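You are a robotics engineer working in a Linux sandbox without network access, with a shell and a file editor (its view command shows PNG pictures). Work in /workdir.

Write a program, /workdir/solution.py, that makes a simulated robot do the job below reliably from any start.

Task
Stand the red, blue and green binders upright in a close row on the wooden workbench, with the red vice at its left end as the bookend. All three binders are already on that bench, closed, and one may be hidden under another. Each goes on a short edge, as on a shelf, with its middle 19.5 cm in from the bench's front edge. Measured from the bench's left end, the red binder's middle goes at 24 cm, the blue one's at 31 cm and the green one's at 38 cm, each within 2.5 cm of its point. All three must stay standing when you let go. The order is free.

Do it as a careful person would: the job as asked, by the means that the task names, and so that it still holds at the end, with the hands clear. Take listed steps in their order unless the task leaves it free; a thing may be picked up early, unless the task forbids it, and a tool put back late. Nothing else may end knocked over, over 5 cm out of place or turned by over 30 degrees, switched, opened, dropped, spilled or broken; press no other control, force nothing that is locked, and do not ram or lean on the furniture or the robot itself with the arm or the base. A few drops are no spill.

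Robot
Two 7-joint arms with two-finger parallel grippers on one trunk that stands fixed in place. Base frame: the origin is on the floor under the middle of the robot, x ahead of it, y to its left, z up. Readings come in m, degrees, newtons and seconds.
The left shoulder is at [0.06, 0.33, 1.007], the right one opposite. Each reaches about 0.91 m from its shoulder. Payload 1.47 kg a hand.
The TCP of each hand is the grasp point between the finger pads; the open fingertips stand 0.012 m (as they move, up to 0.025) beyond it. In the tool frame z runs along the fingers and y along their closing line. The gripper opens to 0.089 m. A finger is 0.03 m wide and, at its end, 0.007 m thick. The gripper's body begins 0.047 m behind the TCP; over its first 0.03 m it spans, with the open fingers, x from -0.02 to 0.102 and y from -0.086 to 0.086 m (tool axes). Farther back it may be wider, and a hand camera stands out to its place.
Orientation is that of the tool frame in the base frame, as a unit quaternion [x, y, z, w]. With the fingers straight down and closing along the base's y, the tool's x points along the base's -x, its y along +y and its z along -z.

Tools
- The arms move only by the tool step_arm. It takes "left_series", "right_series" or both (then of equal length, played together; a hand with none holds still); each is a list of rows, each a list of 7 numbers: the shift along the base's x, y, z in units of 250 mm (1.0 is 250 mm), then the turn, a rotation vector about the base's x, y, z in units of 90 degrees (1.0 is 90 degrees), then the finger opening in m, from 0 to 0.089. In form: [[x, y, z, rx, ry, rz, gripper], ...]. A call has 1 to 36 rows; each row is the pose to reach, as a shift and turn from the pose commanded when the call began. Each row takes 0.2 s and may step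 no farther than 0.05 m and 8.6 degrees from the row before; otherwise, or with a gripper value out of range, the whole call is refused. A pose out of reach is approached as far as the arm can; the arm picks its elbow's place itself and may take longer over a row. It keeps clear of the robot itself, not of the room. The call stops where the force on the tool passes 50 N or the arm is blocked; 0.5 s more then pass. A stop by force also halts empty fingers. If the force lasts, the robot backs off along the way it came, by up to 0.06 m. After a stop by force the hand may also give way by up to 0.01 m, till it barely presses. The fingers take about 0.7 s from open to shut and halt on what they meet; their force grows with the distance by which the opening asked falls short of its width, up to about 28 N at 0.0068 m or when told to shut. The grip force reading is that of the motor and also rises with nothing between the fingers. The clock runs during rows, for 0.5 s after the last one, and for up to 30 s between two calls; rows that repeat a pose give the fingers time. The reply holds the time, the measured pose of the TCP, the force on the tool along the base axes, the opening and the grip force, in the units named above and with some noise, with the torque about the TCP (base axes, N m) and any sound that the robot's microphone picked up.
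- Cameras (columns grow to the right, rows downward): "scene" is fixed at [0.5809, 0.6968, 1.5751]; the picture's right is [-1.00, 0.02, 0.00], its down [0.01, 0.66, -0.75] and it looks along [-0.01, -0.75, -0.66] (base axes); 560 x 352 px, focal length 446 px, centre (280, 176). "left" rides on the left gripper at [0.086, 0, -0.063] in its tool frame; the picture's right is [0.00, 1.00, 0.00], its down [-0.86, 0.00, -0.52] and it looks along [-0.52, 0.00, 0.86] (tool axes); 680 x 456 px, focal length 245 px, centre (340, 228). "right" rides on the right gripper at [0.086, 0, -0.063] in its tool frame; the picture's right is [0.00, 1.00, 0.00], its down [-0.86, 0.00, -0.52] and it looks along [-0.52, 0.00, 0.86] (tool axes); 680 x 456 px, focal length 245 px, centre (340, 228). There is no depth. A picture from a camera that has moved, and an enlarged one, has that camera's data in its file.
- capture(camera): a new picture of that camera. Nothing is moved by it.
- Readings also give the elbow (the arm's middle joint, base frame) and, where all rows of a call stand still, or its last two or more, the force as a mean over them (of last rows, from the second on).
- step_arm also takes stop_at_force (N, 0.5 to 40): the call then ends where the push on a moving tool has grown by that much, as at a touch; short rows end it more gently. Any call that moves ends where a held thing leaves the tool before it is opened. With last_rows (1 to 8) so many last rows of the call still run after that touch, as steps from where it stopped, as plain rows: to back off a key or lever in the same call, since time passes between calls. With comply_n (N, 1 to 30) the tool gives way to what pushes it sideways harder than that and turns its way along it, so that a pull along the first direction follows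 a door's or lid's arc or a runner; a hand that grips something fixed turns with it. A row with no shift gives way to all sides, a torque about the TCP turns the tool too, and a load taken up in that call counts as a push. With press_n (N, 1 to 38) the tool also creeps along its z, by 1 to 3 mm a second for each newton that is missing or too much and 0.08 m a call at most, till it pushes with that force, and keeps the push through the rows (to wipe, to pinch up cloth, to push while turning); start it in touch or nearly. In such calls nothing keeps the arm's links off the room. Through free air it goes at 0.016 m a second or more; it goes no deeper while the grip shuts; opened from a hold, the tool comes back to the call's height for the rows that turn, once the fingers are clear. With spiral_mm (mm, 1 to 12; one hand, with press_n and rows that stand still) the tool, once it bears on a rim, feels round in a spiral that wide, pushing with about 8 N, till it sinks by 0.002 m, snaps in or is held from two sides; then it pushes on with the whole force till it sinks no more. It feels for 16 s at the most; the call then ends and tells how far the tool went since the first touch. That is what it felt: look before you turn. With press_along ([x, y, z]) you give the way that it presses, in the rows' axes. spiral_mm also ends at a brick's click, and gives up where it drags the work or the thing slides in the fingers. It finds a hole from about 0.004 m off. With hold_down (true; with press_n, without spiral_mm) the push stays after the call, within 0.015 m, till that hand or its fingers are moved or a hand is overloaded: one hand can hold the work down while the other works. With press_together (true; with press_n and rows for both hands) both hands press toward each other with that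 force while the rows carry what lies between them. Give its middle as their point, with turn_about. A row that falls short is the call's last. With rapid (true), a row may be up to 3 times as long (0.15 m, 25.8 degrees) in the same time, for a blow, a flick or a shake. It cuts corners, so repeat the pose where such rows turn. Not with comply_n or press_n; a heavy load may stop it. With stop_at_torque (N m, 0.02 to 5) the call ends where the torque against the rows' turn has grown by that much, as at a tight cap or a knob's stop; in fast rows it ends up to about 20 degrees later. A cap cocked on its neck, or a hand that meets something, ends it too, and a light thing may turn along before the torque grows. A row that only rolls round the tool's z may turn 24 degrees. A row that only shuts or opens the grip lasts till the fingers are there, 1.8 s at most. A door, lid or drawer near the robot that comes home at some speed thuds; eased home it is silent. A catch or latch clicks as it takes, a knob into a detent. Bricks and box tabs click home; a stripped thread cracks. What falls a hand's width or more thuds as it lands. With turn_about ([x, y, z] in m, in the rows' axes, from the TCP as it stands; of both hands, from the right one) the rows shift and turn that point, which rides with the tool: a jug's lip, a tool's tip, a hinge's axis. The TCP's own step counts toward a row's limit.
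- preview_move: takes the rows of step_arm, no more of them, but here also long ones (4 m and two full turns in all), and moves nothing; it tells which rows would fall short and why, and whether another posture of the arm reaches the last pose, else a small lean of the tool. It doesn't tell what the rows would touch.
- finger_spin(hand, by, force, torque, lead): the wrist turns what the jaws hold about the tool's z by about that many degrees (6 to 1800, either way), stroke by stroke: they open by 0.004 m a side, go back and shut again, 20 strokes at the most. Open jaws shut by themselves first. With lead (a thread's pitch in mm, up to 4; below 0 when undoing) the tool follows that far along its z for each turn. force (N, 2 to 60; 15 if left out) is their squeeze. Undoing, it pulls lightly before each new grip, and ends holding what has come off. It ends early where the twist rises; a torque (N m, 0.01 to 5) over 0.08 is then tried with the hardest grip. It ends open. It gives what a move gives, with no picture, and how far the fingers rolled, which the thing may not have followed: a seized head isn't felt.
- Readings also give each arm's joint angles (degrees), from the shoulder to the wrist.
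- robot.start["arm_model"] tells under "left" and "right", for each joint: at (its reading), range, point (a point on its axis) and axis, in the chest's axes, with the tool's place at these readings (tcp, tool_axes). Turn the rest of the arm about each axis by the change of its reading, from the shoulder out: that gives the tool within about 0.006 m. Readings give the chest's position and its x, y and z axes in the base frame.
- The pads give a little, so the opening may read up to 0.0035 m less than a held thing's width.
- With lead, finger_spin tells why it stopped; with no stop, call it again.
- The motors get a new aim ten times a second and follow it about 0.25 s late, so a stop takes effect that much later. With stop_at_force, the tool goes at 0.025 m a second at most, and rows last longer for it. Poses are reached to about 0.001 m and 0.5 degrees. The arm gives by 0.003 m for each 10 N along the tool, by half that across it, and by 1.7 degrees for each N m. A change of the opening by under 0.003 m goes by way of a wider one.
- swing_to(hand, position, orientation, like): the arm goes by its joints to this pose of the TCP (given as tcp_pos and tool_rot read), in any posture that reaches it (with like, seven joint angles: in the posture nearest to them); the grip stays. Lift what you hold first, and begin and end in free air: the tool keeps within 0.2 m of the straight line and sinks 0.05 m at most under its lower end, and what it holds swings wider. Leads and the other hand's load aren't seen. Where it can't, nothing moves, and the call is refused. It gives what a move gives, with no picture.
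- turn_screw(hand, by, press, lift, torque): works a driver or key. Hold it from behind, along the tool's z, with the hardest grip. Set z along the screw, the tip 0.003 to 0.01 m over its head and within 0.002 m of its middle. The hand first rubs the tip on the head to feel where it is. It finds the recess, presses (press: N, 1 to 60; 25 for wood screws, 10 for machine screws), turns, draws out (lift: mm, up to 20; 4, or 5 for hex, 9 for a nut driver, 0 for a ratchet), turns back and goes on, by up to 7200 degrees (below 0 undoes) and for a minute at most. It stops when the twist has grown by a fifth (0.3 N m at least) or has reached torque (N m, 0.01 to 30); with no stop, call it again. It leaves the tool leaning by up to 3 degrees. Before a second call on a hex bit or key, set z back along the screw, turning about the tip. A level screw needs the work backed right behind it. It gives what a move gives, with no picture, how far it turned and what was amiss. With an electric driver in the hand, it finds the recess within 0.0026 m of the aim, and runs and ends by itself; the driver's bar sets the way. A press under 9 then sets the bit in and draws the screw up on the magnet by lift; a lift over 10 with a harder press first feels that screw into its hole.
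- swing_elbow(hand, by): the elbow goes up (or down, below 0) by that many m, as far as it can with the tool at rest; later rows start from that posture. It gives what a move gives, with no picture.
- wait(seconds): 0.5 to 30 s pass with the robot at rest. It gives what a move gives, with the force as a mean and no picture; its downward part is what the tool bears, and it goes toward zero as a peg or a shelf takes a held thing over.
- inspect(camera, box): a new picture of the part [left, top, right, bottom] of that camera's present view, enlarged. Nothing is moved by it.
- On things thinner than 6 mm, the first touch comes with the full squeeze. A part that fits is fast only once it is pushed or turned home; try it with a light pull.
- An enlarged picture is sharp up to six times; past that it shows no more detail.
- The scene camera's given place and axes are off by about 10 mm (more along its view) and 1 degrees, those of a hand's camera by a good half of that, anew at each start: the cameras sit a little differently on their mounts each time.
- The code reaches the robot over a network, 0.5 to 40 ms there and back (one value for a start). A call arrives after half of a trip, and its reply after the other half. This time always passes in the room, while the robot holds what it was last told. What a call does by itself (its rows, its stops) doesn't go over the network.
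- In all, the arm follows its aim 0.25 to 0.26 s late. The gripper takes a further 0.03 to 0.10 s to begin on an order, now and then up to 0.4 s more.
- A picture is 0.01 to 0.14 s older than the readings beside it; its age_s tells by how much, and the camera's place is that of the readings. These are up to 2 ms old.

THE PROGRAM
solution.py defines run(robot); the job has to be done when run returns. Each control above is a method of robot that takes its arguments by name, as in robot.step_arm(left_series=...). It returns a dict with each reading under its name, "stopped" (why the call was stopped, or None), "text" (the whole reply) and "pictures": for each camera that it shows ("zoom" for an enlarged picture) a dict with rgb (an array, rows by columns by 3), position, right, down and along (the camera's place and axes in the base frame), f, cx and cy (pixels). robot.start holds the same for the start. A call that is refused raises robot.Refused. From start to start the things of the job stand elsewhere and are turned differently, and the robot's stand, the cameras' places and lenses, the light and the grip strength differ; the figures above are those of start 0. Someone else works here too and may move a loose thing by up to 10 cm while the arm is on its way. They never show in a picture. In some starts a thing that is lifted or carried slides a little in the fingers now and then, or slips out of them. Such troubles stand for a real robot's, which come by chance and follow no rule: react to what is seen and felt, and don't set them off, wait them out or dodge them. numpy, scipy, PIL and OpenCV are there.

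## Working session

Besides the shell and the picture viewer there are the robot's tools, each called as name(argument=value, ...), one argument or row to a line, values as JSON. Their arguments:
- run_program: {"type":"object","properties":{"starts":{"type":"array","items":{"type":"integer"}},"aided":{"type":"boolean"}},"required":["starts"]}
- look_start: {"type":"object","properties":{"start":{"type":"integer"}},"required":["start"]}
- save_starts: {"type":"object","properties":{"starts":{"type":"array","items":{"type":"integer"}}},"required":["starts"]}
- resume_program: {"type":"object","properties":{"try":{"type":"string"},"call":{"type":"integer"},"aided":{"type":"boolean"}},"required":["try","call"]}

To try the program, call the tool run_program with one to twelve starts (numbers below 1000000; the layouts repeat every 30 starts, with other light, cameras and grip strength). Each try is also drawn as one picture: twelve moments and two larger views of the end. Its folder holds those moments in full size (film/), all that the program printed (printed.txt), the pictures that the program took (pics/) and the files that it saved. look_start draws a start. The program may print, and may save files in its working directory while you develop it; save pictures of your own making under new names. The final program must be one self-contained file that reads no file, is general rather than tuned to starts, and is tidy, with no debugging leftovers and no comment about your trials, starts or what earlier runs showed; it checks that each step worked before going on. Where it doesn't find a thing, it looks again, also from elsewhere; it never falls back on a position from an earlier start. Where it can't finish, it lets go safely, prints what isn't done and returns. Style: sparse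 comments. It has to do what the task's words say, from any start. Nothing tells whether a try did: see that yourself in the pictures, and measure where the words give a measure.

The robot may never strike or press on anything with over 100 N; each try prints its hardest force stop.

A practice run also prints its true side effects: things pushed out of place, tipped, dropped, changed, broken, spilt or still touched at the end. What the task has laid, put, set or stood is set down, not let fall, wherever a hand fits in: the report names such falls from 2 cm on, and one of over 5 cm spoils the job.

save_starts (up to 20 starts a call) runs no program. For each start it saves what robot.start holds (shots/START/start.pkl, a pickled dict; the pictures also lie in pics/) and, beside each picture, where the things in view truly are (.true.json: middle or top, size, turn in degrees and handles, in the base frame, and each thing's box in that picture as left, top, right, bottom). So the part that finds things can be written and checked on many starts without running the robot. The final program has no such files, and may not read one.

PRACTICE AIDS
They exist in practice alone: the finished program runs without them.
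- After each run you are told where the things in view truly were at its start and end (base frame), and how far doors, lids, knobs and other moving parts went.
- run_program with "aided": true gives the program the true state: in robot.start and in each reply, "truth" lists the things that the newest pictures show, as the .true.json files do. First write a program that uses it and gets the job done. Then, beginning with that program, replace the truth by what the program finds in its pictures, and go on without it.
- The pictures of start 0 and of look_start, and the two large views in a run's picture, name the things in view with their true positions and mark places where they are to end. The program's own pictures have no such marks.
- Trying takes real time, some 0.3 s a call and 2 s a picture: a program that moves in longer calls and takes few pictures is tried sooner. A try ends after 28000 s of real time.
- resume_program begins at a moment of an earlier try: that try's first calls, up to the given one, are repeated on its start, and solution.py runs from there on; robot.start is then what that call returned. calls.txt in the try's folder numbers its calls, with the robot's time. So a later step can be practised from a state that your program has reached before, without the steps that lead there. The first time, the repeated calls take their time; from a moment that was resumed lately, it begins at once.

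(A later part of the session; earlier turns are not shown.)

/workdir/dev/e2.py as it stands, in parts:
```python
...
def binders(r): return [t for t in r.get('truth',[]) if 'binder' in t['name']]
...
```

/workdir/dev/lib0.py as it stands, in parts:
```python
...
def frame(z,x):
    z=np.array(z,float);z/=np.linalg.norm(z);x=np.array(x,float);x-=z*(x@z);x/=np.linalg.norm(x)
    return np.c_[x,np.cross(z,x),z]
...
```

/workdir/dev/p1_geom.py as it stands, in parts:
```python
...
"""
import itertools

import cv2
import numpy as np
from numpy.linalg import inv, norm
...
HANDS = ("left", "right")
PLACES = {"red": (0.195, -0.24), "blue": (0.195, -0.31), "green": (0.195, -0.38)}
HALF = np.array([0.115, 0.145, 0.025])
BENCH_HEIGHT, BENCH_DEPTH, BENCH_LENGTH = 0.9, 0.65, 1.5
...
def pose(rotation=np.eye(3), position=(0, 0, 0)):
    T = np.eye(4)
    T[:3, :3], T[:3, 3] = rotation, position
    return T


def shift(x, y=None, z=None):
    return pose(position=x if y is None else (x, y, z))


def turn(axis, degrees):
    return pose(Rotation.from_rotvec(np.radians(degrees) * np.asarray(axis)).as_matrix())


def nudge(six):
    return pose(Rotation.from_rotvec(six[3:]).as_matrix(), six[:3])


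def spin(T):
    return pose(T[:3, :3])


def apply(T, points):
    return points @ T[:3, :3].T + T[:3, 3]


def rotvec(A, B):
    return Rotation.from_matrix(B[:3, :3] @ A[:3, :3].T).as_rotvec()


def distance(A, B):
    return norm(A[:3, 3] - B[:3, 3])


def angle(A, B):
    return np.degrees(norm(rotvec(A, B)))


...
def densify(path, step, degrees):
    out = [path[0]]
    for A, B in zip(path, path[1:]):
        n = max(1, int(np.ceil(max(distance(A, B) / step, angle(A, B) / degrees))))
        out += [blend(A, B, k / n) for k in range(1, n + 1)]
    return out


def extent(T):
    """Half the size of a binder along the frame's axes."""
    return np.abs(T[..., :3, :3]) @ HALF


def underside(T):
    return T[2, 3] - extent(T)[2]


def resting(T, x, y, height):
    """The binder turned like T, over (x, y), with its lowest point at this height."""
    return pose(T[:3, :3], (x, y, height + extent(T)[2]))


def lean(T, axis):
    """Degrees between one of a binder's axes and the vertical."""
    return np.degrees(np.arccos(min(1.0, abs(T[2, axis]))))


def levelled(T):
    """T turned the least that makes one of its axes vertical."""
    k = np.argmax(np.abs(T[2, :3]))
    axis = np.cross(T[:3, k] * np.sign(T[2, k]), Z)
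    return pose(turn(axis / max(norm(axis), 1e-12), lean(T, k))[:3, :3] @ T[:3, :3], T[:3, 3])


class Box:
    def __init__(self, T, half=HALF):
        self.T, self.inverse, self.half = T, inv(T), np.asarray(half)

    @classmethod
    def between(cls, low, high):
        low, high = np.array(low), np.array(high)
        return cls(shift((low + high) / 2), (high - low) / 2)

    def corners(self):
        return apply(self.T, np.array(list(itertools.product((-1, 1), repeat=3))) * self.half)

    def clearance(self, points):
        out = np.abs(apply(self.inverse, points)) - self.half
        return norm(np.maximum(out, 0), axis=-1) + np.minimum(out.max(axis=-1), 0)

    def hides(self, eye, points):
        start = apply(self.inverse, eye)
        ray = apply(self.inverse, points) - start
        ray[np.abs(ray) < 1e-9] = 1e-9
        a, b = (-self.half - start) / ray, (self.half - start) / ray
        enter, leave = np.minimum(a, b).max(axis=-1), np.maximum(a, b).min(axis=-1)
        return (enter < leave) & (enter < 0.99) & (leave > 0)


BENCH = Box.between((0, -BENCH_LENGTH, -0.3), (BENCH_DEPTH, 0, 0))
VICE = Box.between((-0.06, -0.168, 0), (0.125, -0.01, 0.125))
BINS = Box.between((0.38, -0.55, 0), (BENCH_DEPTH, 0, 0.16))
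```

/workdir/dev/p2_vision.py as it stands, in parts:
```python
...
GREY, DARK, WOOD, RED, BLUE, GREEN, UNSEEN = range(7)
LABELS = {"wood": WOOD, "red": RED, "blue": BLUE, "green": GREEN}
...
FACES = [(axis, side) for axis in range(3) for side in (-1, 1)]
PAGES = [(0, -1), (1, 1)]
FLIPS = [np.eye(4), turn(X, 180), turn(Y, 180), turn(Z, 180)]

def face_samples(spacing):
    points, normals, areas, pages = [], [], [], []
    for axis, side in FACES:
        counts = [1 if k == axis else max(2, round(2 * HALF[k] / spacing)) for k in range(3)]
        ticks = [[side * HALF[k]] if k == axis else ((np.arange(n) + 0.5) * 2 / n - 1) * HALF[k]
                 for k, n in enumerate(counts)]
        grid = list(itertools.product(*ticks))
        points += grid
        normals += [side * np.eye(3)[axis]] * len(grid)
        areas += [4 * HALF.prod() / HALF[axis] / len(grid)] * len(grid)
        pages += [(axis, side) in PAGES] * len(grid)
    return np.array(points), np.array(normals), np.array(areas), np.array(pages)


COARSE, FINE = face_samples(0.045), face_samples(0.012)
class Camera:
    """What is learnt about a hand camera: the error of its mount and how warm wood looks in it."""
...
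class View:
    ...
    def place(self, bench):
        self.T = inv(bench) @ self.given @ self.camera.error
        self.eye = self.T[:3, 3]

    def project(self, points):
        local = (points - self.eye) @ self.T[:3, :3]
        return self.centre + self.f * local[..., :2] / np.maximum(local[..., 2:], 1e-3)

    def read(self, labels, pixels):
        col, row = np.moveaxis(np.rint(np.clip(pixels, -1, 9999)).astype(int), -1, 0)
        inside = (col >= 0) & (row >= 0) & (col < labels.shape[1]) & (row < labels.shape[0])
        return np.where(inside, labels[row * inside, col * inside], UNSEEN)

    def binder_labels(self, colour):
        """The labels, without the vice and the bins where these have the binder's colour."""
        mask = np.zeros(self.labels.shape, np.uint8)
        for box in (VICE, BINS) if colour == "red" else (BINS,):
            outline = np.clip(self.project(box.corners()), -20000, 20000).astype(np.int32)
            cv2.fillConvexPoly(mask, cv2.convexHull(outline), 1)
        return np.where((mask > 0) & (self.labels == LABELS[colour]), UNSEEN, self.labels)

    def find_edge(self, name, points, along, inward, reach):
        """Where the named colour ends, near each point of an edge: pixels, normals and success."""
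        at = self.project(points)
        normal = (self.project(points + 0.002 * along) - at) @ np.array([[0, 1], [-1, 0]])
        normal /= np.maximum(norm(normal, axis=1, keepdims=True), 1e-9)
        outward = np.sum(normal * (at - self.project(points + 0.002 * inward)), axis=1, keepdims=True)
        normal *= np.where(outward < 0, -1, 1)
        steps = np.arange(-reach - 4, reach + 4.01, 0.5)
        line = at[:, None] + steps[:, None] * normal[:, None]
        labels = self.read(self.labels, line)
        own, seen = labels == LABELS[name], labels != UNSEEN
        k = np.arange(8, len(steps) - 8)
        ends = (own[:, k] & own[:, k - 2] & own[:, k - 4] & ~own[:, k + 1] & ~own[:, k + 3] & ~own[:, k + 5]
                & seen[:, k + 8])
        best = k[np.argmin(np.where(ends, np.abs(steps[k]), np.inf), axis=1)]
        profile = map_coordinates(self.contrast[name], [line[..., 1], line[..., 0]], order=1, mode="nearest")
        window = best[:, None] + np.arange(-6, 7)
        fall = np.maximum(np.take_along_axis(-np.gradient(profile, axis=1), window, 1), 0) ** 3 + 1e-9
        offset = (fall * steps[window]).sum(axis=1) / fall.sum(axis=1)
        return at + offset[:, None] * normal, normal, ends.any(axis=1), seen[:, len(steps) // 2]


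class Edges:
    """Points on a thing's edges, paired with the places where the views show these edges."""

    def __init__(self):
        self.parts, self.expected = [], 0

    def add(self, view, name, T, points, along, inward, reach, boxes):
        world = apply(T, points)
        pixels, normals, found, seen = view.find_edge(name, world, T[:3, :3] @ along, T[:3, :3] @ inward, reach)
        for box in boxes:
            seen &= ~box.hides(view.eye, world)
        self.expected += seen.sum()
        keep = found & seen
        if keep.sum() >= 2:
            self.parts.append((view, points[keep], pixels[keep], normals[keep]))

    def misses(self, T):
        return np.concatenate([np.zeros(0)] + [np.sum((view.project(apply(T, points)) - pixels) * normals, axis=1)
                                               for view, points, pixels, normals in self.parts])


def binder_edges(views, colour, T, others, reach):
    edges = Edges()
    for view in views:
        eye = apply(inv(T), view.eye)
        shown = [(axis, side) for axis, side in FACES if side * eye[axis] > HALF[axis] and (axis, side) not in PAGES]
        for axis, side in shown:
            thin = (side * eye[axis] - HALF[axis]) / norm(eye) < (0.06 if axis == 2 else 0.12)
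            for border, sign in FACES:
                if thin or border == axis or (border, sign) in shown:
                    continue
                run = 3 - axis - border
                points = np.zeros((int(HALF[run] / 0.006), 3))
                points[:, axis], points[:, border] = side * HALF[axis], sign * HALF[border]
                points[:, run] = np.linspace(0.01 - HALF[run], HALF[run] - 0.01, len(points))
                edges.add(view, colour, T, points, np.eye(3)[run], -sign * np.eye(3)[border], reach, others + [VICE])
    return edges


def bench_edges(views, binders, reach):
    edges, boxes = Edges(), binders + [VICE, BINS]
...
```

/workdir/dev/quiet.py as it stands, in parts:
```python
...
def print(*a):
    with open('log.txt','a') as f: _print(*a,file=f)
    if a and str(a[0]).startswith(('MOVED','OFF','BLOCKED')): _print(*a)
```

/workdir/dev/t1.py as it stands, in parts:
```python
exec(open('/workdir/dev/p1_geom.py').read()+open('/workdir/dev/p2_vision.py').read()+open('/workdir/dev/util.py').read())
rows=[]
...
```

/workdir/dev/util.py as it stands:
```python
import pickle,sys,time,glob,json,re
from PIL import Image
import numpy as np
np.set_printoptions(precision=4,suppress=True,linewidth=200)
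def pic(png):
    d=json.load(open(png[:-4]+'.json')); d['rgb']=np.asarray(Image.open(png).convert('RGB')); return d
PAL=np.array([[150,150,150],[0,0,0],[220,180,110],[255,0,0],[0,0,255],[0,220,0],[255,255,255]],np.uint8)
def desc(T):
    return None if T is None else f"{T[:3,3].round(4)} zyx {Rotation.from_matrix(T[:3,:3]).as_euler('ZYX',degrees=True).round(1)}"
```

```bash
cd /workdir && cp dev/p2_vision.py dev/p2_old.py && python3 - <<'E'
s=open('dev/p1_geom.py').read()
s=s.replace("VICE = Box.between((-0.06, -0.168, 0)","VICE = Box.between((-0.09, -0.168, 0)")
s=s.replace("import itertools\n","import itertools\nfrom collections import Counter\nfrom dataclasses import dataclass\n")
s=s.replace('''def extent(T):''','''def differs(A, B, metres, degrees):
    return distance(A, B) > metres or angle(A, B) > degrees


def grid(*ticks):
    return np.array(list(itertools.product(*ticks)), float)


def extent(T):''')
s=s.replace("np.array(list(itertools.product((-1, 1), repeat=3))) * self.half","grid(*[(-1, 1)] * 3) * self.half")
s=s.replace('''class Box:''','''def is_level(T):
    return angle(T, levelled(T)) < 3


class Box:''')
s+='''SKIN = grid(*[np.linspace(-h, h, 1 + round(h / 0.0125)) for h in HALF])
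SKIN = SKIN[np.isclose(np.abs(SKIN), HALF).any(axis=1)]


def gap(points, poses, boxes):
    """The least distance from the points, carried through the poses, to any box."""
    cloud = np.concatenate([apply(T, points) for T in poses])
    return min((box.clearance(cloud).min() for box in boxes), default=np.inf)
'''
open('dev/p1_geom.py','w').write(s)

s=open('dev/p2_vision.py').read()
s=s[:s.index('class Edges:')]
s=s.replace('''        grid = list(itertools.product(*ticks))
        points += grid
        normals += [side * np.eye(3)[axis]] * len(grid)
        areas += [4 * HALF.prod() / HALF[axis] / len(grid)] * len(grid)
        pages += [(axis, side) in PAGES] * len(grid)
''','''        face = list(grid(*ticks))
        points += face
        normals += [side * np.eye(3)[axis]] * len(face)
        areas += [4 * HALF.prod() / HALF[axis] / len(face)] * len(face)
        pages += [(axis, side) in PAGES] * len(face)
''')
s=s.replace('''FLIPS = [''','''COVER = 4 * HALF[0] * HALF[1]
FLIPS = [''')
a=s.index("    def binder_labels"); b=s.index("    def find_edge")
s=s[:a]+'''    def silhouette(self, box):
        outline = np.clip(self.project(box.corners()), -20000, 20000).astype(np.int32)
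        return cv2.fillConvexPoly(np.zeros(self.labels.shape, np.uint8), cv2.convexHull(outline), 1) > 0

    def binder_labels(self, colour):
        """The labels, without the vice and the bins where these have the binder's colour."""
        mask = self.silhouette(BINS) | (self.silhouette(VICE) & (colour == "red"))
        return np.where(mask & (self.labels == LABELS[colour]), UNSEEN, self.labels)

'''+s[b:]
s+='''class Edges:
    """Points on a thing's edges, paired with the places where the views show these edges."""

    def __init__(self):
        self.parts, self.expected = [], np.zeros(3)

    def add(self, view, name, T, points, run, inward, reach, boxes):
        world = apply(T, points)
        pixels, normals, found, seen = view.find_edge(name, world, T[:3, run], T[:3, :3] @ inward, reach)
        for box in boxes:
            seen &= ~box.hides(view.eye, world)
        self.expected[run] += seen.sum()
        keep = found & seen
        if keep.sum() >= 2:
            self.parts.append((view, points[keep], pixels[keep], normals[keep], run))

    def misses(self, T):
        return np.concatenate([np.zeros(0)] + [np.sum((view.project(apply(T, points)) - pixels) * normals, axis=1)
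                                               for view, points, pixels, normals, _ in self.parts])

    def met(self, T):
        """The share of edge points that lie where T puts them, along x or y, whichever is worse."""
        runs = np.array([run for _, points, _, _, run in self.parts for _ in points], int)
        hits = np.bincount(runs, np.abs(self.misses(T)) < 1.2, 3)
        return (hits / np.maximum(self.expected, 8))[:2].min()


def binder_edges(views, colour, T, others, reach):
    edges = Edges()
    for view in views:
        eye = apply(inv(T), view.eye)
        shown = [(axis, side) for axis, side in FACES if side * eye[axis] > HALF[axis] and (axis, side) not in PAGES]
        for axis, side in shown:
            grazing = (side * eye[axis] - HALF[axis]) / norm(eye) < (0.06 if axis == 2 else 0.12)
            for border, sign in FACES:
                if grazing or border == axis or (border, sign) in shown:
                    continue
                run = 3 - axis - border
                points = np.zeros((int(HALF[run] / 0.004), 3))
                points[:, axis], points[:, border] = side * HALF[axis], sign * HALF[border]
                points[:, run] = np.linspace(0.006 - HALF[run], HALF[run] - 0.006, len(points))
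                edges.add(view, colour, T, points, run, -sign * np.eye(3)[border], reach, others + [VICE])
    return edges


def bench_edges(views, binders, reach):
    edges, boxes = Edges(), binders + [VICE, BINS]
    front, end = np.outer(np.arange(0.2, 1.4, 0.01), -Y), np.outer(np.arange(0.14, 0.4, 0.005), X)
    for view in views:
        # Seen from outside, the wood of the top runs on down the side of the slab.
        if view.eye[0] > -0.015:
            edges.add(view, "wood", np.eye(4), front, 1, X, reach, boxes)
        if view.eye[1] < 0.015:
            edges.add(view, "wood", np.eye(4), end, 0, -Y, reach, boxes)
    return edges


def find_bench(views):
    """The bench's rough pose in the base frame, or None."""
    cell = 0.005
    xs, ys = np.arange(0.2, 1.6, cell), np.arange(1.1, -1.6, -cell)
    plane = grid(xs, ys, [BENCH_HEIGHT]).reshape(len(xs), len(ys), 3)
    size = (round(BENCH_LENGTH / cell), round(BENCH_DEPTH / cell))
    best, bench = 0.1 / cell ** 2, None
    for view in views:
        view.place(np.eye(4))
    for yaw in np.arange(-10, 10.1, 0.5):
        labels = np.array([view.read(view.labels, view.project(apply(turn(Z, yaw), plane))) for view in views])
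        votes = np.float32((labels == WOOD).sum(axis=0) - (labels == GREY).sum(axis=0))
        total = cv2.boxFilter(votes, -1, size, anchor=(0, 0), normalize=False, borderType=cv2.BORDER_CONSTANT)
        if total.max() > best:
            best, corner = total.max(), plane[np.unravel_index(total.argmax(), total.shape)]
            bench = turn(Z, yaw) @ shift(corner)
    return bench


def at_rest(T):
    level, thickness = levelled(T), 2 * HALF[2]
    return resting(level, *T[:2, 3], thickness * max(0, round(underside(level) / thickness)))


class Search:
    """Looks for one binder: roughly by the areas of its colour, then exactly by its edges."""

    # Roll, pitch, height of the support and doubt about the roll.
    RESTING = [(0, 0, 0, 0), (0, 0, 0.05, 0), (0, 0, 0.1, 0), (90, 0, 0, 0), (0, 90, 0, 0)]
    LEANING = [(45, 0, 0, 25), (135, 0, 0, 25)]

    def __init__(self, views, colour, binders):
        self.views, self.colour = views, colour
        self.others = [Box(T) for other, T in binders.items() if other != colour]
        self.labels = [view.binder_labels(colour) for view in views]
        self.random = np.random.default_rng(0)
        # What each label is worth on a cover, on any narrow side, and on the pages.
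        self.worth = np.array([[-0.6, -0.2, -1.5, -0.6, -0.6, -0.6, 0],
                               [0.0, -0.2, -1.5, -0.6, -0.6, -0.6, 0],
                               [0.3, -0.2, -0.5, -0.6, -0.6, -0.6, 0]])
        self.worth[:, LABELS[colour]] = 1, 1, -1

    def score(self, poses, exact=False):
        """In covers seen squarely; `exact` tells the pages from the spine and foot."""
        points, normals, areas, pages = FINE if exact else COARSE
        kind = 2 * pages if exact else 1 * (normals[:, 2] == 0)
        axes = np.swapaxes(poses[:, :3, :3], 1, 2)
        points, normals = points @ axes + poses[:, None, :3, 3], normals @ axes
        total = np.zeros(len(poses))
        for view, labels in zip(self.views, self.labels):
            ray = view.eye - points
            weight = areas * np.sum(ray * normals, axis=-1) * 0.25 / norm(ray, axis=-1) ** 3
            which, sample = np.nonzero(weight > 0)
            facing = points[which, sample]
            worth = self.worth[kind[sample], view.read(labels, view.project(facing))]
            for box in self.others:
                worth[box.hides(view.eye, facing)] = 0
            total += np.bincount(which, worth * weight[which, sample], len(poses))
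        return total / COVER

    def spills(self, T):
        """Whether the binder's colour shows close to T but outside it."""
        area = 0
        for view, labels in zip(self.views, self.labels):
            around = view.silhouette(Box(T, HALF + 0.1)) & ~view.silhouette(Box(T, HALF + 0.007))
            area += np.sum(labels[around] == LABELS[self.colour]) * (norm(T[:3, 3] - view.eye) / view.f) ** 2
        return area > 0.02 * COVER

    def climb(self, poses, rows, spread):
        rows = rows + self.random.normal(size=rows.shape) * spread
        for _ in range(9):
            best = rows[np.argsort(-self.score(poses(rows)))[:20]]
            spread = 0.68 * spread
            rows = np.vstack([best, np.repeat(best, 12, axis=0) + self.random.normal(size=(240, len(spread))) * spread])
        return poses(best[:1])[0]

    def guesses(self, ways):
        """The best-scoring pose for each way that a binder can lie."""
        for roll, pitch, height, doubt in ways:
            def poses(rows):
                T = np.tile(np.eye(4), (len(rows), 1, 1))
                T[:, :3, :3] = Rotation.from_euler("ZYX", rows[:, 2:], degrees=True).as_matrix()
                T[:, :2, 3], T[:, 2, 3] = rows[:, :2], height + extent(T)[:, 2]
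                return T

            level = height + extent(turn(Y, pitch) @ turn(X, roll))[2]
            spots = self.random.uniform((-0.15, -1.25, level), (0.45, -0.05, level), (20000, 3))
            votes = sum(view.read(labels, view.project(spots)) == LABELS[self.colour]
                        for view, labels in zip(self.views, self.labels))
            if votes.sum() >= 10:
                count = 1500 if doubt else 600
                seeds = spots[self.random.choice(len(spots), count, p=votes ** 2 / np.sum(votes ** 2)), :2]
                rows = np.column_stack([seeds, self.random.uniform(-90, 90, count), np.tile([pitch, roll], (count, 1))])
                yield self.climb(poses, rows, np.array([0.05, 0.05, 20, 0.25 * doubt, doubt]))

    def best_flip(self, T, like):
        options = np.array([T @ flip for flip in FLIPS])
        return options[np.argmax(self.score(options, True) - 0.0002 * np.array([angle(o, like) for o in options]))]

    def fit(self, T, plane=None):
        """Fit to the edges, freely or within the xy plane of a frame. Gives the pose and the share met."""
        freedoms = np.eye(6) if plane is None else np.kron(np.eye(2), plane[:3, :3])[:, [0, 1, 5]]
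        for reach in (9, 5, 3):
            edges, start = binder_edges(self.views, self.colour, T, self.others, reach), T

            def misses(x):
                return np.concatenate([edges.misses(nudged(start, freedoms @ x)), np.repeat([40, 8], 3) * (freedoms @ x)])

            x = least_squares(misses, np.zeros(freedoms.shape[1]), loss="cauchy", f_scale=reach / 4, x_scale=0.01).x
            T = nudged(start, freedoms @ x)
        return T, edges.met(T)

    def settle(self, T, like):
        """The fitted pose near T: square on its support, unless the edges clearly say otherwise."""
        T = self.best_flip(T, like)
        square, met = self.fit(at_rest(T), np.eye(4))
        if met < 0.85:
            loose, met_loose = self.fit(square if is_level(T) else T)
            if met_loose > met + 0.15 and not is_level(loose):
                return loose, met_loose
        return square, met

    def rough(self):
        """The pose of a binder that is at rest and in plain view, or None."""
        poses = np.array([self.best_flip(T, np.eye(4)) for T in self.guesses(self.RESTING)])
        scores = self.score(poses, True) if len(poses) else np.zeros(1)
        return poses[scores.argmax()] if scores.max() > 0.4 else None

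    def locate(self, expected, thorough):
        """The binder's pose, or None where the views don't settle it."""
        found = []
        if expected is not None:
            T, met = self.settle(expected, expected)
            if met > 0.5 and not self.spills(T):
                return T
            if not thorough and not self.spills(expected):
                return None
            found.append((T, met))
        like = np.eye(4) if expected is None else expected
        found += [self.settle(T, like) for T in self.guesses(self.RESTING + self.LEANING)]
        rated = [(self.score(T[None], True)[0] + 0.2 * met + 0.03 * is_level(T), T) for T, met in found
                 if met > 0.35 and not self.spills(T)]
        return max(rated, key=lambda entry: entry[0])[1] if rated else None

    def track(self, expected):
        """The pose of a held binder, which can only slide and pivot between the pads, or None."""
        def poses(rows):
            return np.array([expected @ nudge([x, y, 0, 0, 0, twist]) for x, y, twist in rows])

        T, met = self.fit(expected, expected)
        if met < 0.4 or self.spills(T):
            T, met = self.fit(self.climb(poses, np.zeros((400, 3)), np.array([0.025, 0.025, 0.25])), expected)
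        return T if met >= 0.4 and not self.spills(T) else None


def calibrate(views, cameras, bench, binders):
    """Fit the cameras' mounts, the bench and the binders together. Gives the bench, or None if it fits badly."""
    def planar(T, x):
        return nudged(T, [x[0], x[1], 0, 0, 0, x[2]])

    for reach in (14, 9, 5, 3, 3):
        for view in views:
            view.place(bench)
        rim, outlines = bench_edges(views, [Box(T) for T in binders.values()], reach), {}
        for colour, T in binders.items():
            search = Search(views, colour, binders)
            binders[colour] = search.best_flip(T, T)
            outlines[colour] = binder_edges(views, colour, binders[colour], search.others, reach)
        errors, start, poses = [camera.error for camera in cameras], bench, dict(binders)

        def misses(x):
            nonlocal bench
            bench = planar(start, x[:3])
            for camera, error, six in zip(cameras, errors, x[3:15].reshape(2, 6)):
                camera.error = error @ nudge(six)
            for view in views:
                view.place(bench)
            for (colour, T), three in zip(poses.items(), x[15:].reshape(-1, 3)):
                binders[colour] = planar(T, three)
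            return np.concatenate([rim.misses(np.eye(4)), 30 * x] + [outlines[c].misses(binders[c]) for c in poses])

        misses(least_squares(misses, np.zeros(15 + 3 * len(poses)), loss="cauchy", f_scale=reach / 4,
                             x_scale=0.01, max_nfev=20).x)
    agreed = rim.met(np.eye(4)) > 0.35 and all(outlines[c].met(T) > 0.5 for c, T in binders.items())
    return bench if agreed else None
'''
open('dev/p2_vision.py','w').write(s)
s=open('dev/p1_geom.py').read()
s=s.replace('''def spin(T):
    return pose(T[:3, :3])
''','''def nudged(T, six):
    """T shifted, and turned about its own origin, along the frame's axes."""
    return pose(nudge(six)[:3, :3] @ T[:3, :3], T[:3, 3] + six[:3])
''')
open('dev/p1_geom.py','w').write(s)
E
cat > dev/tv.py <<'E'
exec(open('/workdir/dev/p1_geom.py').read()+open('/workdir/dev/p2_vision.py').read()+open('/workdir/dev/util.py').read())
def load(path,verbose=True):
    X0,Y0,v=pickle.load(open(path,'rb'))
    cams={h:Camera(p['rgb']) for h,p in v[:2]}
    views=[View(cams[h],p) for h,p in v]
    t=time.time()
    bench=find_bench(views[:2])
    if verbose: print(path,'rough',bench[:2,3]-(X0,Y0),np.degrees(bench[1,0]).round(1),round(time.time()-t,1))
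    for w in views: w.place(bench)
    B={}
    for c in PLACES:
        t=time.time()
        T=Search(views[:2],c,B).rough()
        if verbose: print('  ',c,desc(T),round(time.time()-t,1))
        if T is not None: B[c]=T
    t=time.time()
    bench=calibrate(views,list(cams.values()),bench,B)
    rim=bench_edges(views,[Box(T) for T in B.values()],3)
    print('  bench err',bench[:2,3]-(X0,Y0),np.degrees(bench[1,0]).round(2),rim.met(np.eye(4)).round(2),round(time.time()-t,1))
    for c in ('red','blue','green'):
        t=time.time()
        S=Search([views[4],views[7]],c,B)
        T=S.locate(B.get(c,shift(0,0,-0.05)@B['blue']),True)
        if verbose: print('  ',c,desc(T),T is not None and S.fit(T,T)[1].round(2),round(time.time()-t,1))
    return views,cams,bench,B
if __name__=='__main__':
    for f in sorted(glob.glob('/workdir/runs/008_*/views.pkl')): load(f)
E
python3 dev/tv.py
```

```text
/workdir/runs/008_start0/views.pkl rough [0.0144 0.0048] -0.5 1.5
   red [ 0.0422 -0.311   0.025 ] zyx [0.4 0.  0. ] 0.6
   blue [ 0.0372 -0.6108  0.075 ] zyx [0.2 0.  0. ] 0.8
   green None 1.0
  bench err [0.0009 0.0024] -0.09 0.77 2.8
   red [ 0.0712 -0.3216  0.025 ] zyx [-0.1  0.   0. ] 0.77 0.2
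   blue [ 0.061  -0.6093  0.075 ] zyx [-0.  0.  0.] 0.99 0.2
   green None False 2.7
/workdir/runs/008_start19/views.pkl rough [0.014  0.0048] -0.5 1.6
   red [ 0.0391 -0.2967  0.025 ] zyx [0.8 0.  0. ] 0.6
   blue [ 0.0348 -0.6352  0.075 ] zyx [-179.    0.    0.] 0.9
   green None 1.1
  bench err [-0.0004  0.0018] 0.02 0.76 2.9
   red [ 0.0709 -0.3216  0.025 ] zyx [0. 0. 0.] 0.77 0.2
   blue [ 0.0608 -0.6088  0.075 ] zyx [ 179.9    0.  -180. ] 1.0 0.2
   green None False 1.9
/workdir/runs/008_start2/views.pkl rough [ 0.    -0.015] 0.0 1.5
   red [ 0.0632 -0.2992  0.025 ] zyx [0.7 0.  0. ] 0.6
   blue [ 0.0726 -0.5991  0.075 ] zyx [-0.5  0.   0. ] 0.8
   green None 1.0
  bench err [-0.0003  0.0016] -0.16 0.81 2.1
   red [ 0.0716 -0.3213  0.025 ] zyx [-0.  0.  0.] 0.77 0.3
   blue [ 0.0614 -0.6082  0.075 ] zyx [-0.1  0.   0. ] 1.0 0.2
   green None False 2.4
/workdir/runs/008_start22/views.pkl rough [ 0.01  -0.005] 0.0 1.4
   red [ 0.0559 -0.2986  0.025 ] zyx [2.6 0.  0. ] 0.5
   blue [ 0.0575 -0.6135  0.075 ] zyx [-0.2  0.   0. ] 0.9
   green None 0.0
  bench err [0.0015 0.0028] -0.2 0.83 3.0
   red [ 0.0709 -0.3231  0.025 ] zyx [0.1 0.  0. ] 0.77 0.2
   blue [ 0.0611 -0.6081  0.075 ] zyx [-179.9    0.  -180. ] 0.76 0.2
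   green None False 1.9
/workdir/runs/008_start3/views.pkl rough [ 0.0139 -0.0097] -0.5 1.5
   red [ 0.0446 -0.2947  0.025 ] zyx [0. 0. 0.] 0.5
   blue [ 0.0359 -0.596   0.075 ] zyx [0.1 0.  0. ] 0.8
   green None 1.1
  bench err [0.0001 0.0008] -0.03 0.82 3.1
   red [ 0.0714 -0.3205  0.025 ] zyx [-0.  0.  0.] 0.77 0.2
   blue [ 0.0612 -0.6076  0.075 ] zyx [-0.  0.  0.] 0.78 0.3
   green None False 2.6
/workdir/runs/008_start5/views.pkl rough [ 0.0135 -0.0002] -0.5 1.8
   red [ 0.0451 -0.3039  0.025 ] zyx [-0.1  0.   0. ] 0.6
   blue [ 0.0408 -0.6045  0.075 ] zyx [2.1 0.  0. ] 1.0
   green None 0.0
  bench err [-0.0005  0.001 ] 0.01 0.73 3.4
   red [ 0.072  -0.3229  0.025 ] zyx [0. 0. 0.] 0.77 0.2
   blue [ 0.0616 -0.6094  0.075 ] zyx [0.1 0.  0. ] 0.98 0.1
   green None False 2.0
```

```bash
cd /workdir && cat > dev/p3_plan.py <<'E'


# ---------------------------------------------------------------- plans

OPEN, NARROW = 0.089, 0.062
BITE, OVERHANG, SKIM, TOUCHING = 0.022, 0.046, 0.002, -0.0035
LEVEL_HAND = pose(np.column_stack([Z, -Y, X]))
SIDE = {"left": 1, "right": -1}


def hand_pose(position, yaw, pitch, roll):
    """With all angles zero the fingers point into the bench and the camera is on top."""
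    return shift(position) @ turn(Z, yaw) @ turn(Y, pitch) @ turn(X, roll) @ LEVEL_HAND


def attitude(hand, T):
    """Yaw, pitch and roll, the roll counted the way that this wrist can turn."""
    yaw, pitch, roll = Rotation.from_matrix((T @ inv(LEVEL_HAND))[:3, :3]).as_euler("ZYX", degrees=True)
    return np.array([yaw, pitch, (roll - 60 * SIDE[hand] + 180) % 360 + 60 * SIDE[hand] - 180])


def lookout(eye, tilt=0, twist=0, rise=0):
    """The hand's pose that has its camera at `eye`, looking down."""
    return shift(eye) @ turn(X, tilt) @ turn(Z, twist) @ turn(Y, 58.8 - rise) @ LEVEL_HAND @ shift(-0.086, 0, 0.063)


POSTS = {"left": lookout((-0.05, -0.02, 0.53), -25, 0, 8), "right": lookout((-0.05, -0.88, 0.53), 25, 0, 8)}


def route(hand, T):
    """From the hand's post to T, by way of the air in front of the bench."""
    x, y, z = T[:3, 3]
    start, end, front = attitude(hand, POSTS[hand]), attitude(hand, T), min(x, -0.08)
    return [POSTS[hand], hand_pose((front, y, 0.38), *(start + end) / 2),
            hand_pose((front, y, min(z + 0.1, 0.3)), *end), T]


def hand_skin(opening):
    inner = opening / 2
    fingers = [grid((-0.015, 0.015), (-inner - thick, -inner, inner, inner + thick), [z])
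               for z, thick in ((0.013, 0.007), (-0.005, 0.009), (-0.023, 0.012), (-0.035, 0.019))]
    body = grid(np.linspace(-0.02, 0.102, 5), np.linspace(-inner - 0.042, inner + 0.042, 7), (-0.047, -0.077))
    wrist = grid((-0.045, 0, 0.045), (-0.06, 0, 0.06), np.linspace(-0.1, -0.3, 6))
    return np.concatenate(fingers + [body, wrist])


def is_clear(points, path, boxes):
    return gap(points, densify(path, 0.015, 5), boxes) > TOUCHING


def is_flat(T):
    return lean(T, 2) < 3


def is_standing(T):
    return lean(T, 1) < 3 and underside(T) < 0.01


def lies_on(upper, lower):
    """Whether one binder covers more than the rim of another."""
    inside = Box(shift(0, 0, 0.02) @ lower, HALF - (0.012, 0.012, 0))
    return is_flat(lower) and underside(upper) > lower[2, 3] and gap(SKIN, [upper], [inside]) < 0


def upright(x, y, height, pitch=0):
    """A binder on its foot just over (x, y, height), tipped about the back edge of that foot."""
    return shift(x + HALF[0], y, height + SKIM) @ turn(Y, pitch) @ shift(-HALF[0], 0, HALF[1]) @ turn(X, 90)


@dataclass
class Carry:
    colour: str
    hand: str
    opening: float
    grasp: np.ndarray
    entry: np.ndarray
    legs: list


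@dataclass
class Push:
    colour: str
    hand: str
    entry: np.ndarray
    behind: np.ndarray
    stroke: list
    direction: np.ndarray


def back_off(tool):
    return tool @ shift(0, 0, -0.065)


def lift_off(tool, direction):
    clear = shift(0.006 * Z - 0.012 * direction) @ tool
    return [clear, shift(0.07 * Z) @ clear]


class Planner:
    """Proposes moves that meet nothing, best first, each with the hand's whole way from its post and back."""

    def __init__(self, binders, shoulders):
        self.binders, self.shoulders = binders, shoulders

    def obstacles(self, colour):
        return [BENCH, VICE, BINS] + [Box(T) for other, T in self.binders.items() if other != colour]

    def nearest_hands(self, colour):
        return sorted(HANDS, key=lambda hand: abs(self.shoulders[hand][1] - self.binders[colour][1, 3]))

    def options(self, colour):
        T = self.binders[colour]
        covers = [other for other, upper in self.binders.items() if lies_on(upper, T)]
        for other in covers:
            yield from self.uncovering(colour, other)
        if not covers:
            yield from self.carries(colour)
            yield from self.pulls(colour)

    def tracks(self, colour, T):
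        """Ways to the binder's place, as legs, each with whether the binder can stand at its end.

        The grip can't hold a binder level by its edge, so the binder skims its support as it rolls upright,
        and steps down from another binder tipped, with its weight nearer under the fingers.
        """
        (x, y), (goal_x, goal_y) = T[:2, 3], PLACES[colour]
        height = 2 * HALF[2] * round(underside(T) / (2 * HALF[2]))
        pitch, x = (25 if height > 0 else 0), max(x, 0.02)
        angles = Rotation.from_matrix(T[:3, :3]).as_euler("ZYX", degrees=True)
        for aside in (0, -0.04, 0.04, -0.09):
            raised = upright(x, y + aside, height, pitch)
            roll = []
            for share in np.linspace(0, 1, 7):
                turned = angles + (np.array([0, pitch, 90]) - angles) * (share ** 2, share ** 2, share)
                centre = T[:2, 3] + share ** 2 * (raised[:2, 3] - T[:2, 3])
                roll.append(resting(pose(Rotation.from_euler("ZYX", turned, degrees=True).as_matrix()),
                                    *centre, height + SKIM))
            if not pitch:
                yield [(roll, True), ([upright(x, goal_y, 0), upright(goal_x, goal_y, 0)], True)]
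                continue
            for landing in goal_y - np.array([0.09, 0.04, 0]):
                safe_x = max(x, 0.05)
                step = [upright(safe_x, landing, height, pitch), upright(safe_x, landing, 0, pitch)]
                yield [(roll, False), (step, False),
                       ([upright(safe_x, landing, 0, p) for p in np.linspace(pitch, 0, 4)[1:]], True),
                       ([upright(safe_x, goal_y, 0), upright(goal_x, goal_y, 0)], True)]

    def carries(self, colour):
        actual, obstacles = self.binders[colour], self.obstacles(colour)
        # Relabel the binder so that x points away from the robot and y to the end that is to be on top.
        flip = max(FLIPS, key=lambda flip: 3 * np.sign((actual @ flip)[0, 0]) + 2 * (actual @ flip)[2, 1] + flip[1, 1])
        T = actual @ flip
        if T[0, 0] < 0.6:
            return
        tracks = (legs for legs in self.tracks(colour, T)
                  if is_clear(SKIN, [T] + [P for leg, _ in legs for P in leg], obstacles[1:]))
        tipped = underside(T) > HALF[2]
        for legs in itertools.islice(tracks, 2):
            way = [P for leg, _ in legs for P in leg]
            holds = [(0.07, -15), (0.07, 0)] if tipped else [(0, 0), (0.03, -15), (0.07, -15)]
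            for hand, (up, slant), opening in itertools.product(self.nearest_hands(colour)[::-1], holds, (OPEN, NARROW)):
                grasps = [hand_pose((BITE - HALF[0], up, 0), slant, 0, roll) for roll in (90, -90)]
                for grasp in sorted(grasps, key=lambda G: abs(attitude(hand, T @ G)[2] - 30 * SIDE[hand])):
                    entry, carried = back_off(T @ grasp), [P @ grasp for P in way]
                    coming, going = route(hand, entry), route(hand, back_off(carried[-1]))[::-1]
                    if (is_clear(hand_skin(opening), coming + [T @ grasp @ shift(0, 0, 0.007)], obstacles + [Box(T)])
                            and is_clear(hand_skin(2 * HALF[2]), carried, obstacles)
                            and is_clear(hand_skin(NARROW - 0.004), carried[-1:] + going, obstacles)):
                        plan = Carry(colour, hand, opening, flip @ grasp, entry,
                                     [([P @ flip for P in leg], steady) for leg, steady in legs])
                        yield plan, coming[1:] + [T @ grasp] + carried + going

    def supports(self, colour, T):
        return [lower for other, lower in self.binders.items() if other != colour and lies_on(T, lower)]

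    def pulls(self, colour):
        """Draw a flat binder forward till a finger fits under its edge."""
        T = self.binders[colour]
        ledge = min([0] + [Box(lower).corners()[:, 0].min() for lower in self.supports(colour, T)])
        k = np.argmax(np.abs(T[0, :2]))
        forward = -np.sign(T[0, k]) * T[:3, k]
        length = T[0, 3] + HALF[k] * forward[0] - ledge + OVERHANG
        if length > 0.002:
            length = max(length, 0.01)
            yield from self.pushes(colour, forward, length / -forward[0])
            yield from self.pushes(colour, -X, length)

    def uncovering(self, colour, cover):
        upper, lower = self.binders[cover], self.binders[colour]
        direction = Y * np.sign(upper[1, 3] - lower[1, 3])
        length = extent(upper)[1] + extent(lower)[1] - abs(upper[1, 3] - lower[1, 3])
        yield from self.pushes(cover, direction, length)

    def pushes(self, colour, direction, length):
        """Slide a flat binder with the open fingers, reaching down behind it."""
        T, obstacles = self.binders[colour], self.obstacles(colour)
        moved = shift(length * direction) @ T
        below = self.supports(colour, moved)
        borne = underside(T) < HALF[2] or any(Box(P).clearance(moved[:3, 3] - 0.05 * Z) < -0.02 for P in below)
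        balanced = np.mean([P[0, 3] for P in below + [moved]]) > 0.02
        if not (is_flat(T) and borne and balanced and is_clear(SKIN, [T, moved], obstacles[1:])):
            return
        k = np.argmax(np.abs(direction @ T[:3, :2]))
        back = -np.sign(direction @ T[:3, k]) * T[:3, k]
        for pitch, hand in itertools.product((65, 55, 45), self.nearest_hands(colour)):
            depth, slope = 0.012 * pitch / 65, np.radians(pitch)
            offset = HALF[k] + (0.015 + depth * np.cos(slope)) / np.sin(slope)
            touch = hand_pose(T[:3, 3] + offset * back + (HALF[2] - depth) * Z,
                              np.degrees(np.arctan2(back[1], back[0])), pitch, 0)
            behind, end = shift(0.012 * back) @ touch, shift(length * direction) @ touch
            entry, leaving = shift(0.055 * Z) @ behind, lift_off(end, direction)
            way = [behind, touch, end] + leaving + route(hand, leaving[-1])[::-1]
            if is_clear(hand_skin(OPEN), route(hand, entry) + way, obstacles):
                # An arm that straightens fully can lock, so it must be able to reach a little farther.
                spare = shift(0.015 * X) @ entry
                yield Push(colour, hand, entry, behind, [touch, end], direction), route(hand, spare)[1:] + way
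E
cat > dev/p4_run.py <<'E'


# ---------------------------------------------------------------- the robot

POSTURE = [25, -10, -5, 80, -12, 87, 20]


class Trouble(Exception):
    pass


class Rig:
    """The robot, addressed in the bench frame."""

    def __init__(self, robot):
        self.robot, self.reading = robot, robot.start
        self.bench, self.cameras = np.eye(4), {}
        self.opening = dict.fromkeys(HANDS, OPEN)

    def tool(self, hand):
        rotation = Rotation.from_quat(self.reading[f"{hand}_tool_rot"]).as_matrix()
        return inv(self.bench) @ pose(rotation, self.reading[f"{hand}_tcp_pos"])

    def shoulders(self):
        return {hand: apply(inv(self.bench), np.array([0.06, 0.33 * SIDE[hand], 1.0])) for hand in HANDS}

    def width(self, hand):
        return self.reading[f"{hand}_grip_width"]

    def holds(self, hand):
        return self.opening[hand] == 0 and abs(self.width(hand) - 2 * HALF[2]) < 0.006

    def series(self, hand, start, path):
        axes = self.bench[:3, :3]
        rows = [[*axes @ (T[:3, 3] - start[:3, 3]) / 0.25, *axes @ rotvec(start, T) / (np.pi / 2), self.opening[hand]]
                for T in path]
        return {f"{hand}_series": np.array(rows).tolist()}

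    def can_follow(self, hand, path):
        start = self.tool(hand)
        try:
            return "fall short" not in self.robot.preview_move(**self.series(hand, start, path))["text"]
        except self.robot.Refused:
            return False

    def attempt(self, hand, path, step=0.03, degrees=6, hold=1, **options):
        """Move through the poses. Gives why the hand didn't get through, or None."""
        poses = densify([self.tool(hand)] + path, step, degrees)
        poses += poses[-1:] * hold
        for k in range(0, len(poses) - 1, 36):
            self.reading = self.robot.step_arm(**self.series(hand, poses[k], poses[k + 1:k + 37]), **options)
            if self.reading["stopped"]:
                return self.reading["stopped"]
            if "out of reach" in self.reading["text"]:
                return f"the {hand} hand fell short"
        return None

    def move(self, hand, path, **options):
        fault = self.attempt(hand, path, **options)
        if fault:
            raise Trouble(fault)

    def grip(self, hand, opening):
        self.opening[hand] = opening
        self.attempt(hand, [self.tool(hand)], hold=2)

    def swing(self, hand, T):
        """To a pose high over the bench, in the arm's usual posture where that is possible."""
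        target = self.bench @ T
        try:
            self.reading = self.robot.swing_to(hand=hand, position=target[:3, 3].tolist(), like=POSTURE,
                                               orientation=Rotation.from_matrix(target[:3, :3]).as_quat().tolist())
        except self.robot.Refused:
            self.attempt(hand, [T])

    def view(self, hand):
        picture = self.robot.capture(camera=hand)["pictures"][hand]
        if hand not in self.cameras:
            self.cameras[hand] = Camera(picture["rgb"])
        view = View(self.cameras[hand], picture)
        view.place(self.bench)
        return view


# ---------------------------------------------------------------- the job

OTHER = {"left": "right", "right": "left"}
CLOSE_ENOUGH, ALLOWED = 0.012, 0.025


class Job:
    def __init__(self, robot):
        self.rig = Rig(robot)
        self.binders, self.seen = {}, set()
        self.failures = Counter()

    def run(self):
        self.find_workplace()
        for _ in range(16):
            self.survey()
            plan = self.choose()
            if plan is None:
                return
            try:
                self.go_to(plan)
                (self.carry if isinstance(plan, Carry) else self.push)(plan)
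            except Trouble as trouble:
                print(f"{plan.colour} binder: {trouble}")
            self.withdraw(plan.hand)
        self.survey()

    def miss(self, colour):
        """How far a binder stands from its place; infinite unless it is seen standing in line."""
        T = self.binders.get(colour)
        if colour not in self.seen or not is_standing(T) or abs(T[1, 0]) > 0.12:
            return np.inf
        return norm(T[:2, 3] - PLACES[colour])

    # Looking

    def find_workplace(self):
        rig = self.rig
        for x, y, tilt in ((0.55, 0.3, 0), (0.5, 0.42, 15), (0.6, 0.22, 0)):
            rig.bench, rig.cameras, views = np.eye(4), {}, []
            for hand in HANDS:
                rig.swing(hand, lookout((x, y * SIDE[hand], 1.45), -tilt * SIDE[hand]))
                views.append(rig.view(hand))
            bench = find_bench(views)
            if bench is None:
                continue
            rig.bench, self.binders = bench, {}
            for view in views:
                view.place(bench)
            for colour in PLACES:
                T = Search(views, colour, self.binders).rough()
                if T is not None:
                    self.binders[colour] = T
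            for hand, along in (("left", -0.2), ("right", -0.75)):
                for T in (lookout((0.01, along, 0.5), 0, 40), lookout((0.02, along, 0.47), -15 * SIDE[hand], -40)):
                    rig.attempt(hand, [T])
                    views.append(rig.view(hand))
                rig.attempt(hand, [POSTS[hand]])
                views.append(rig.view(hand))
            bench = calibrate(views, list(rig.cameras.values()), bench, self.binders)
            if bench is not None:
                rig.bench = bench
                return
        raise Trouble("the bench's edges were not found")

    def refresh(self, views, thorough):
        """Update the binders from the views. Gives the colours that the views settle."""
        settled = set()
        for colour in sorted(PLACES, key=lambda c: -self.binders.get(c, shift(-Z))[2, 3]):
            if colour not in self.binders:
                self.assume_hidden(colour)
            T = Search(views, colour, self.binders).locate(self.binders.get(colour), thorough)
            if T is not None:
                self.binders[colour] = T
                settled.add(colour)
        return settled

    def assume_hidden(self, colour):
        """A binder that lies high with nothing known under it hides the missing one."""
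        for T in list(self.binders.values()):
            if is_flat(T) and underside(T) > HALF[2] and not any(lies_on(T, P) for P in self.binders.values()):
                self.binders[colour] = shift(0, 0, -2 * HALF[2]) @ T
                return

    def is_covered(self, colour):
        return colour in self.binders and any(lies_on(T, self.binders[colour]) for T in self.binders.values())

    def survey(self):
        views = [self.rig.view(hand) for hand in HANDS]
        self.seen = self.refresh(views, True)
        for hand, eye, tilt in (("left", (0.0, -0.2, 0.5), -12), ("right", (0.0, -0.55, 0.5), 15)):
            if all(colour in self.seen or self.is_covered(colour) for colour in PLACES):
                return
            self.rig.attempt(hand, [lookout(eye, tilt, 0, 15)])
            views.append(self.rig.view(hand))
            self.rig.attempt(hand, [POSTS[hand]])
            self.seen |= self.refresh(views[-1:], True)

    def track(self, plan, grasp):
        """The grasp as the free hand's camera shows it."""
        if not self.rig.holds(plan.hand):
            raise Trouble("it is not between the fingers")
        tool = self.rig.tool(plan.hand)
        expected = tool @ inv(grasp)
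        T = Search([self.rig.view(OTHER[plan.hand])], plan.colour, self.binders).track(expected)
        self.binders[plan.colour] = T if T is not None and differs(T, expected, 0.006, 2.5) else expected
        return inv(self.binders[plan.colour]) @ tool

    # Acting

    def choose(self):
        planner = Planner(self.binders, self.rig.shoulders())
        for colour in PLACES:
            if colour in self.binders and self.miss(colour) > CLOSE_ENOUGH:
                for plan, way in planner.options(colour):
                    key = (plan.colour, plan.hand, *np.round(plan.entry[:3].ravel() / 0.03))
                    if plan.colour in self.seen and self.failures[key] < 3 and self.rig.can_follow(plan.hand, way):
                        self.failures[key] += 1
                        return plan
        return None

    def go_to(self, plan):
        self.rig.opening[plan.hand] = plan.opening if isinstance(plan, Carry) else OPEN
        self.rig.move(plan.hand, route(plan.hand, plan.entry)[1:])
        before = dict(self.binders)
        self.refresh([self.rig.view(OTHER[plan.hand])], False)
        for colour in self.seen:
            if differs(self.binders[colour], before[colour], 0.008, 4) and not any(
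                    not differs(self.binders[colour] @ flip, before[colour], 0.008, 4) for flip in FLIPS):
                raise Trouble(f"the {colour} one has been moved")
            self.binders[colour] = before[colour]

    def push(self, plan):
        try:
            self.rig.move(plan.hand, [plan.behind], stop_at_force=4)
            self.rig.move(plan.hand, plan.stroke, step=0.005)
            self.binders[plan.colour] = plan.stroke[1] @ inv(plan.stroke[0]) @ self.binders[plan.colour]
        finally:
            self.rig.attempt(plan.hand, lift_off(self.rig.tool(plan.hand), plan.direction), step=0.015)

    def carry(self, plan):
        try:
            self.rig.move(plan.hand, [self.binders[plan.colour] @ plan.grasp], stop_at_force=5)
            self.rig.grip(plan.hand, 0)
            self.follow(plan)
        finally:
            self.let_go(plan.hand)

    def follow(self, plan):
        rig, hand = self.rig, plan.hand
        grasp, steady = self.track(plan, plan.grasp), True
        for leg, ends_steady in plan.legs:
            if steady:
                if differs(grasp, plan.grasp, 0.015, 8):
                    raise Trouble("it has shifted in the fingers")
                trail = [rig.tool(hand)]
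            trail += [T @ grasp for T in leg]
            try:
                rig.move(hand, [T @ grasp for T in leg], step=0.015, degrees=5, hold=2)
                previous, grasp = grasp, self.track(plan, grasp)
                if differs(grasp, previous, 0.001, 0.5):
                    rig.move(hand, [leg[-1] @ grasp], step=0.01, degrees=3, hold=2)
                    self.binders[plan.colour] = leg[-1]
            except Trouble:
                if rig.holds(hand):
                    self.retrace(hand, trail)
                    self.binders[plan.colour] = rig.tool(hand) @ inv(grasp)
                raise
            steady = ends_steady

    def retrace(self, hand, trail):
        """Take the binder back to where it last could be let go."""
        here, trail = self.rig.tool(hand), densify(trail, 0.015, 5)
        reached = np.argmin([distance(T, here) + angle(T, here) / 300 for T in trail])
        self.rig.attempt(hand, trail[reached::-1], step=0.015, degrees=5)

    def let_go(self, hand):
        rig = self.rig
        if rig.holds(hand):
            rig.attempt(hand, [shift(0, 0, -0.02) @ rig.tool(hand)], step=0.001, stop_at_force=4)
        if rig.opening[hand] == 0 and rig.width(hand) > 0.01:
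            rig.grip(hand, min(OPEN, rig.width(hand) + 0.009))
        rig.attempt(hand, [back_off(rig.tool(hand))], step=0.015)

    def withdraw(self, hand):
        rig = self.rig
        way = route(hand, rig.tool(hand))[::-1]
        if differs(rig.tool(hand), POSTS[hand], 0.05, 10) and not rig.attempt(hand, way[1:2], hold=0):
            rig.opening[hand] = OPEN
            rig.attempt(hand, way[2:])
        if rig.tool(hand)[2, 3] < 0.34:
            rig.attempt(hand, [pose(rig.tool(hand)[:3, :3], (-0.1, rig.tool(hand)[1, 3], 0.38))])
        rig.swing(hand, POSTS[hand])
        if differs(rig.tool(hand), POSTS[hand], 0.05, 10):
            raise Trouble(f"the {hand} hand could not be drawn back")


def run(robot):
    job = Job(robot)
    try:
        job.run()
    except (Trouble, robot.Refused) as trouble:
        print(f"Stopped: {trouble}")
    undone = [colour for colour in PLACES if job.miss(colour) > ALLOWED]
    for colour in undone:
        print(f"Not done: the {colour} binder is not seen standing in its place.")
    if not undone:
        print("All three binders stand in their places.")
E
cat > dev/tp.py <<'E'
exec(''.join(open('/workdir/dev/'+f).read() for f in('p1_geom.py','p2_vision.py','p3_plan.py','util.py')))
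sh={'left':np.array([-0.47,-0.12,0.1]),'right':np.array([-0.47,-0.78,0.1])}
def show(B,c,n=4):
    t=time.time(); k=0
    for plan,way in Planner(B,sh).options(c):
        k+=1
        if k<=n: print('  ',c,type(plan).__name__,plan.colour,plan.hand,plan.entry[:3,3].round(3),attitude(plan.hand,plan.entry).round(0),getattr(plan,'opening',''),len(way),round(sum(distance(a,b) for a,b in zip(way,way[1:])),2),round(sum(angle(a,b) for a,b in zip(way,way[1:]))),round(time.time()-t,2))
    print(c,k,round(time.time()-t,2))
B={'red':shift(0.07,-0.32,0.025),'blue':shift(0.06,-0.605,0.075),'green':shift(0.07,-0.615,0.025)}
if __name__=='__main__':
    show(B,'red'); B['red']=shift(0,0,-SKIM)@upright(*PLACES['red'],0)
    show(B,'blue'); show(B,'green'); B['blue']=shift(0.024,-0.605,0.075); show(B,'blue')
    B['blue']=shift(0,0,-SKIM)@upright(*PLACES['blue'],0); show(B,'green')
    B['green']=shift(0,0,-SKIM)@upright(*PLACES['green'],0); B['blue']=shift(-0.05,0,0)@B['blue']; show(B,'blue')
    B={'red':shift(0.07,-0.32,0.025),'blue':shift(0.06,-0.52,0.075),'green':shift(0.07,-0.615,0.025)}; show(B,'red')
E
python3 dev/tp.py
```

```text
   red Carry red right [-0.088 -0.32   0.025] [  0.   0. -90.] 0.089 17 1.7 213 0.08
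   red Carry red right [-0.088 -0.32   0.025] [ 0.  0. 90.] 0.089 17 1.7 340 0.15
   red Carry red right [-0.088 -0.32   0.025] [  0.   0. -90.] 0.062 17 1.7 213 0.24
   red Carry red right [-0.088 -0.32   0.025] [ 0.  0. 90.] 0.062 17 1.7 340 0.29
red 32 2.04
   blue Push blue right [ 0.209 -0.605  0.143] [ 0. 65.  0.]  12 1.27 43 0.84
   blue Push blue left [ 0.209 -0.605  0.143] [ 0. 65.  0.]  12 1.58 43 0.89
   blue Push blue right [ 0.212 -0.605  0.145] [ 0. 55.  0.]  12 1.27 38 0.93
   blue Push blue left [ 0.212 -0.605  0.145] [ 0. 55.  0.]  12 1.58 38 0.98
blue 12 1.27
green 0 0.0
   blue Carry blue left [-0.132 -0.518  0.075] [-15.   0.  90.] 0.089 22 1.84 390 0.1
   blue Carry blue left [-0.132 -0.518  0.075] [-15.   0. -90.] 0.089 22 1.84 200 0.17
   blue Carry blue left [-0.132 -0.518  0.075] [-15.   0.  90.] 0.062 22 1.84 390 0.25
   blue Carry blue left [-0.132 -0.518  0.075] [-15.   0. -90.] 0.062 22 1.84 200 0.32
blue 32 2.23
   green Carry green left [-0.088 -0.615  0.025] [ 0.  0. 90.] 0.089 17 1.58 366 0.07
   green Carry green left [-0.088 -0.615  0.025] [  0.   0. -90.] 0.089 17 1.58 186 0.12
   green Carry green left [-0.088 -0.615  0.025] [ 0.  0. 90.] 0.062 17 1.58 366 0.19
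   green Carry green left [-0.088 -0.615  0.025] [  0.   0. -90.] 0.062 17 1.58 186 0.25
green 40 2.95
   blue Carry blue right [-0.013 -0.31   0.145] [0. 0. 0.] 0.089 17 1.25 87 0.07
   blue Carry blue right [-0.013 -0.31   0.145] [   0.    0. -180.] 0.089 17 1.25 318 0.13
   blue Carry blue right [-0.013 -0.31   0.145] [0. 0. 0.] 0.062 17 1.25 87 0.19
   blue Carry blue right [-0.013 -0.31   0.145] [   0.    0. -180.] 0.062 17 1.25 318 0.26
blue 20 1.22
   red Push blue right [ 0.06  -0.341  0.143] [90. 65.  0.]  12 1.26 146 0.06
   red Push blue left [ 0.06  -0.341  0.143] [90. 65.  0.]  12 1.22 137 0.11
   red Push blue right [ 0.06  -0.338  0.145] [90. 55.  0.]  12 1.26 141 0.16
   red Push blue left [ 0.06  -0.338  0.145] [90. 55.  0.]  12 1.22 139 0.21
red 6 0.31
```

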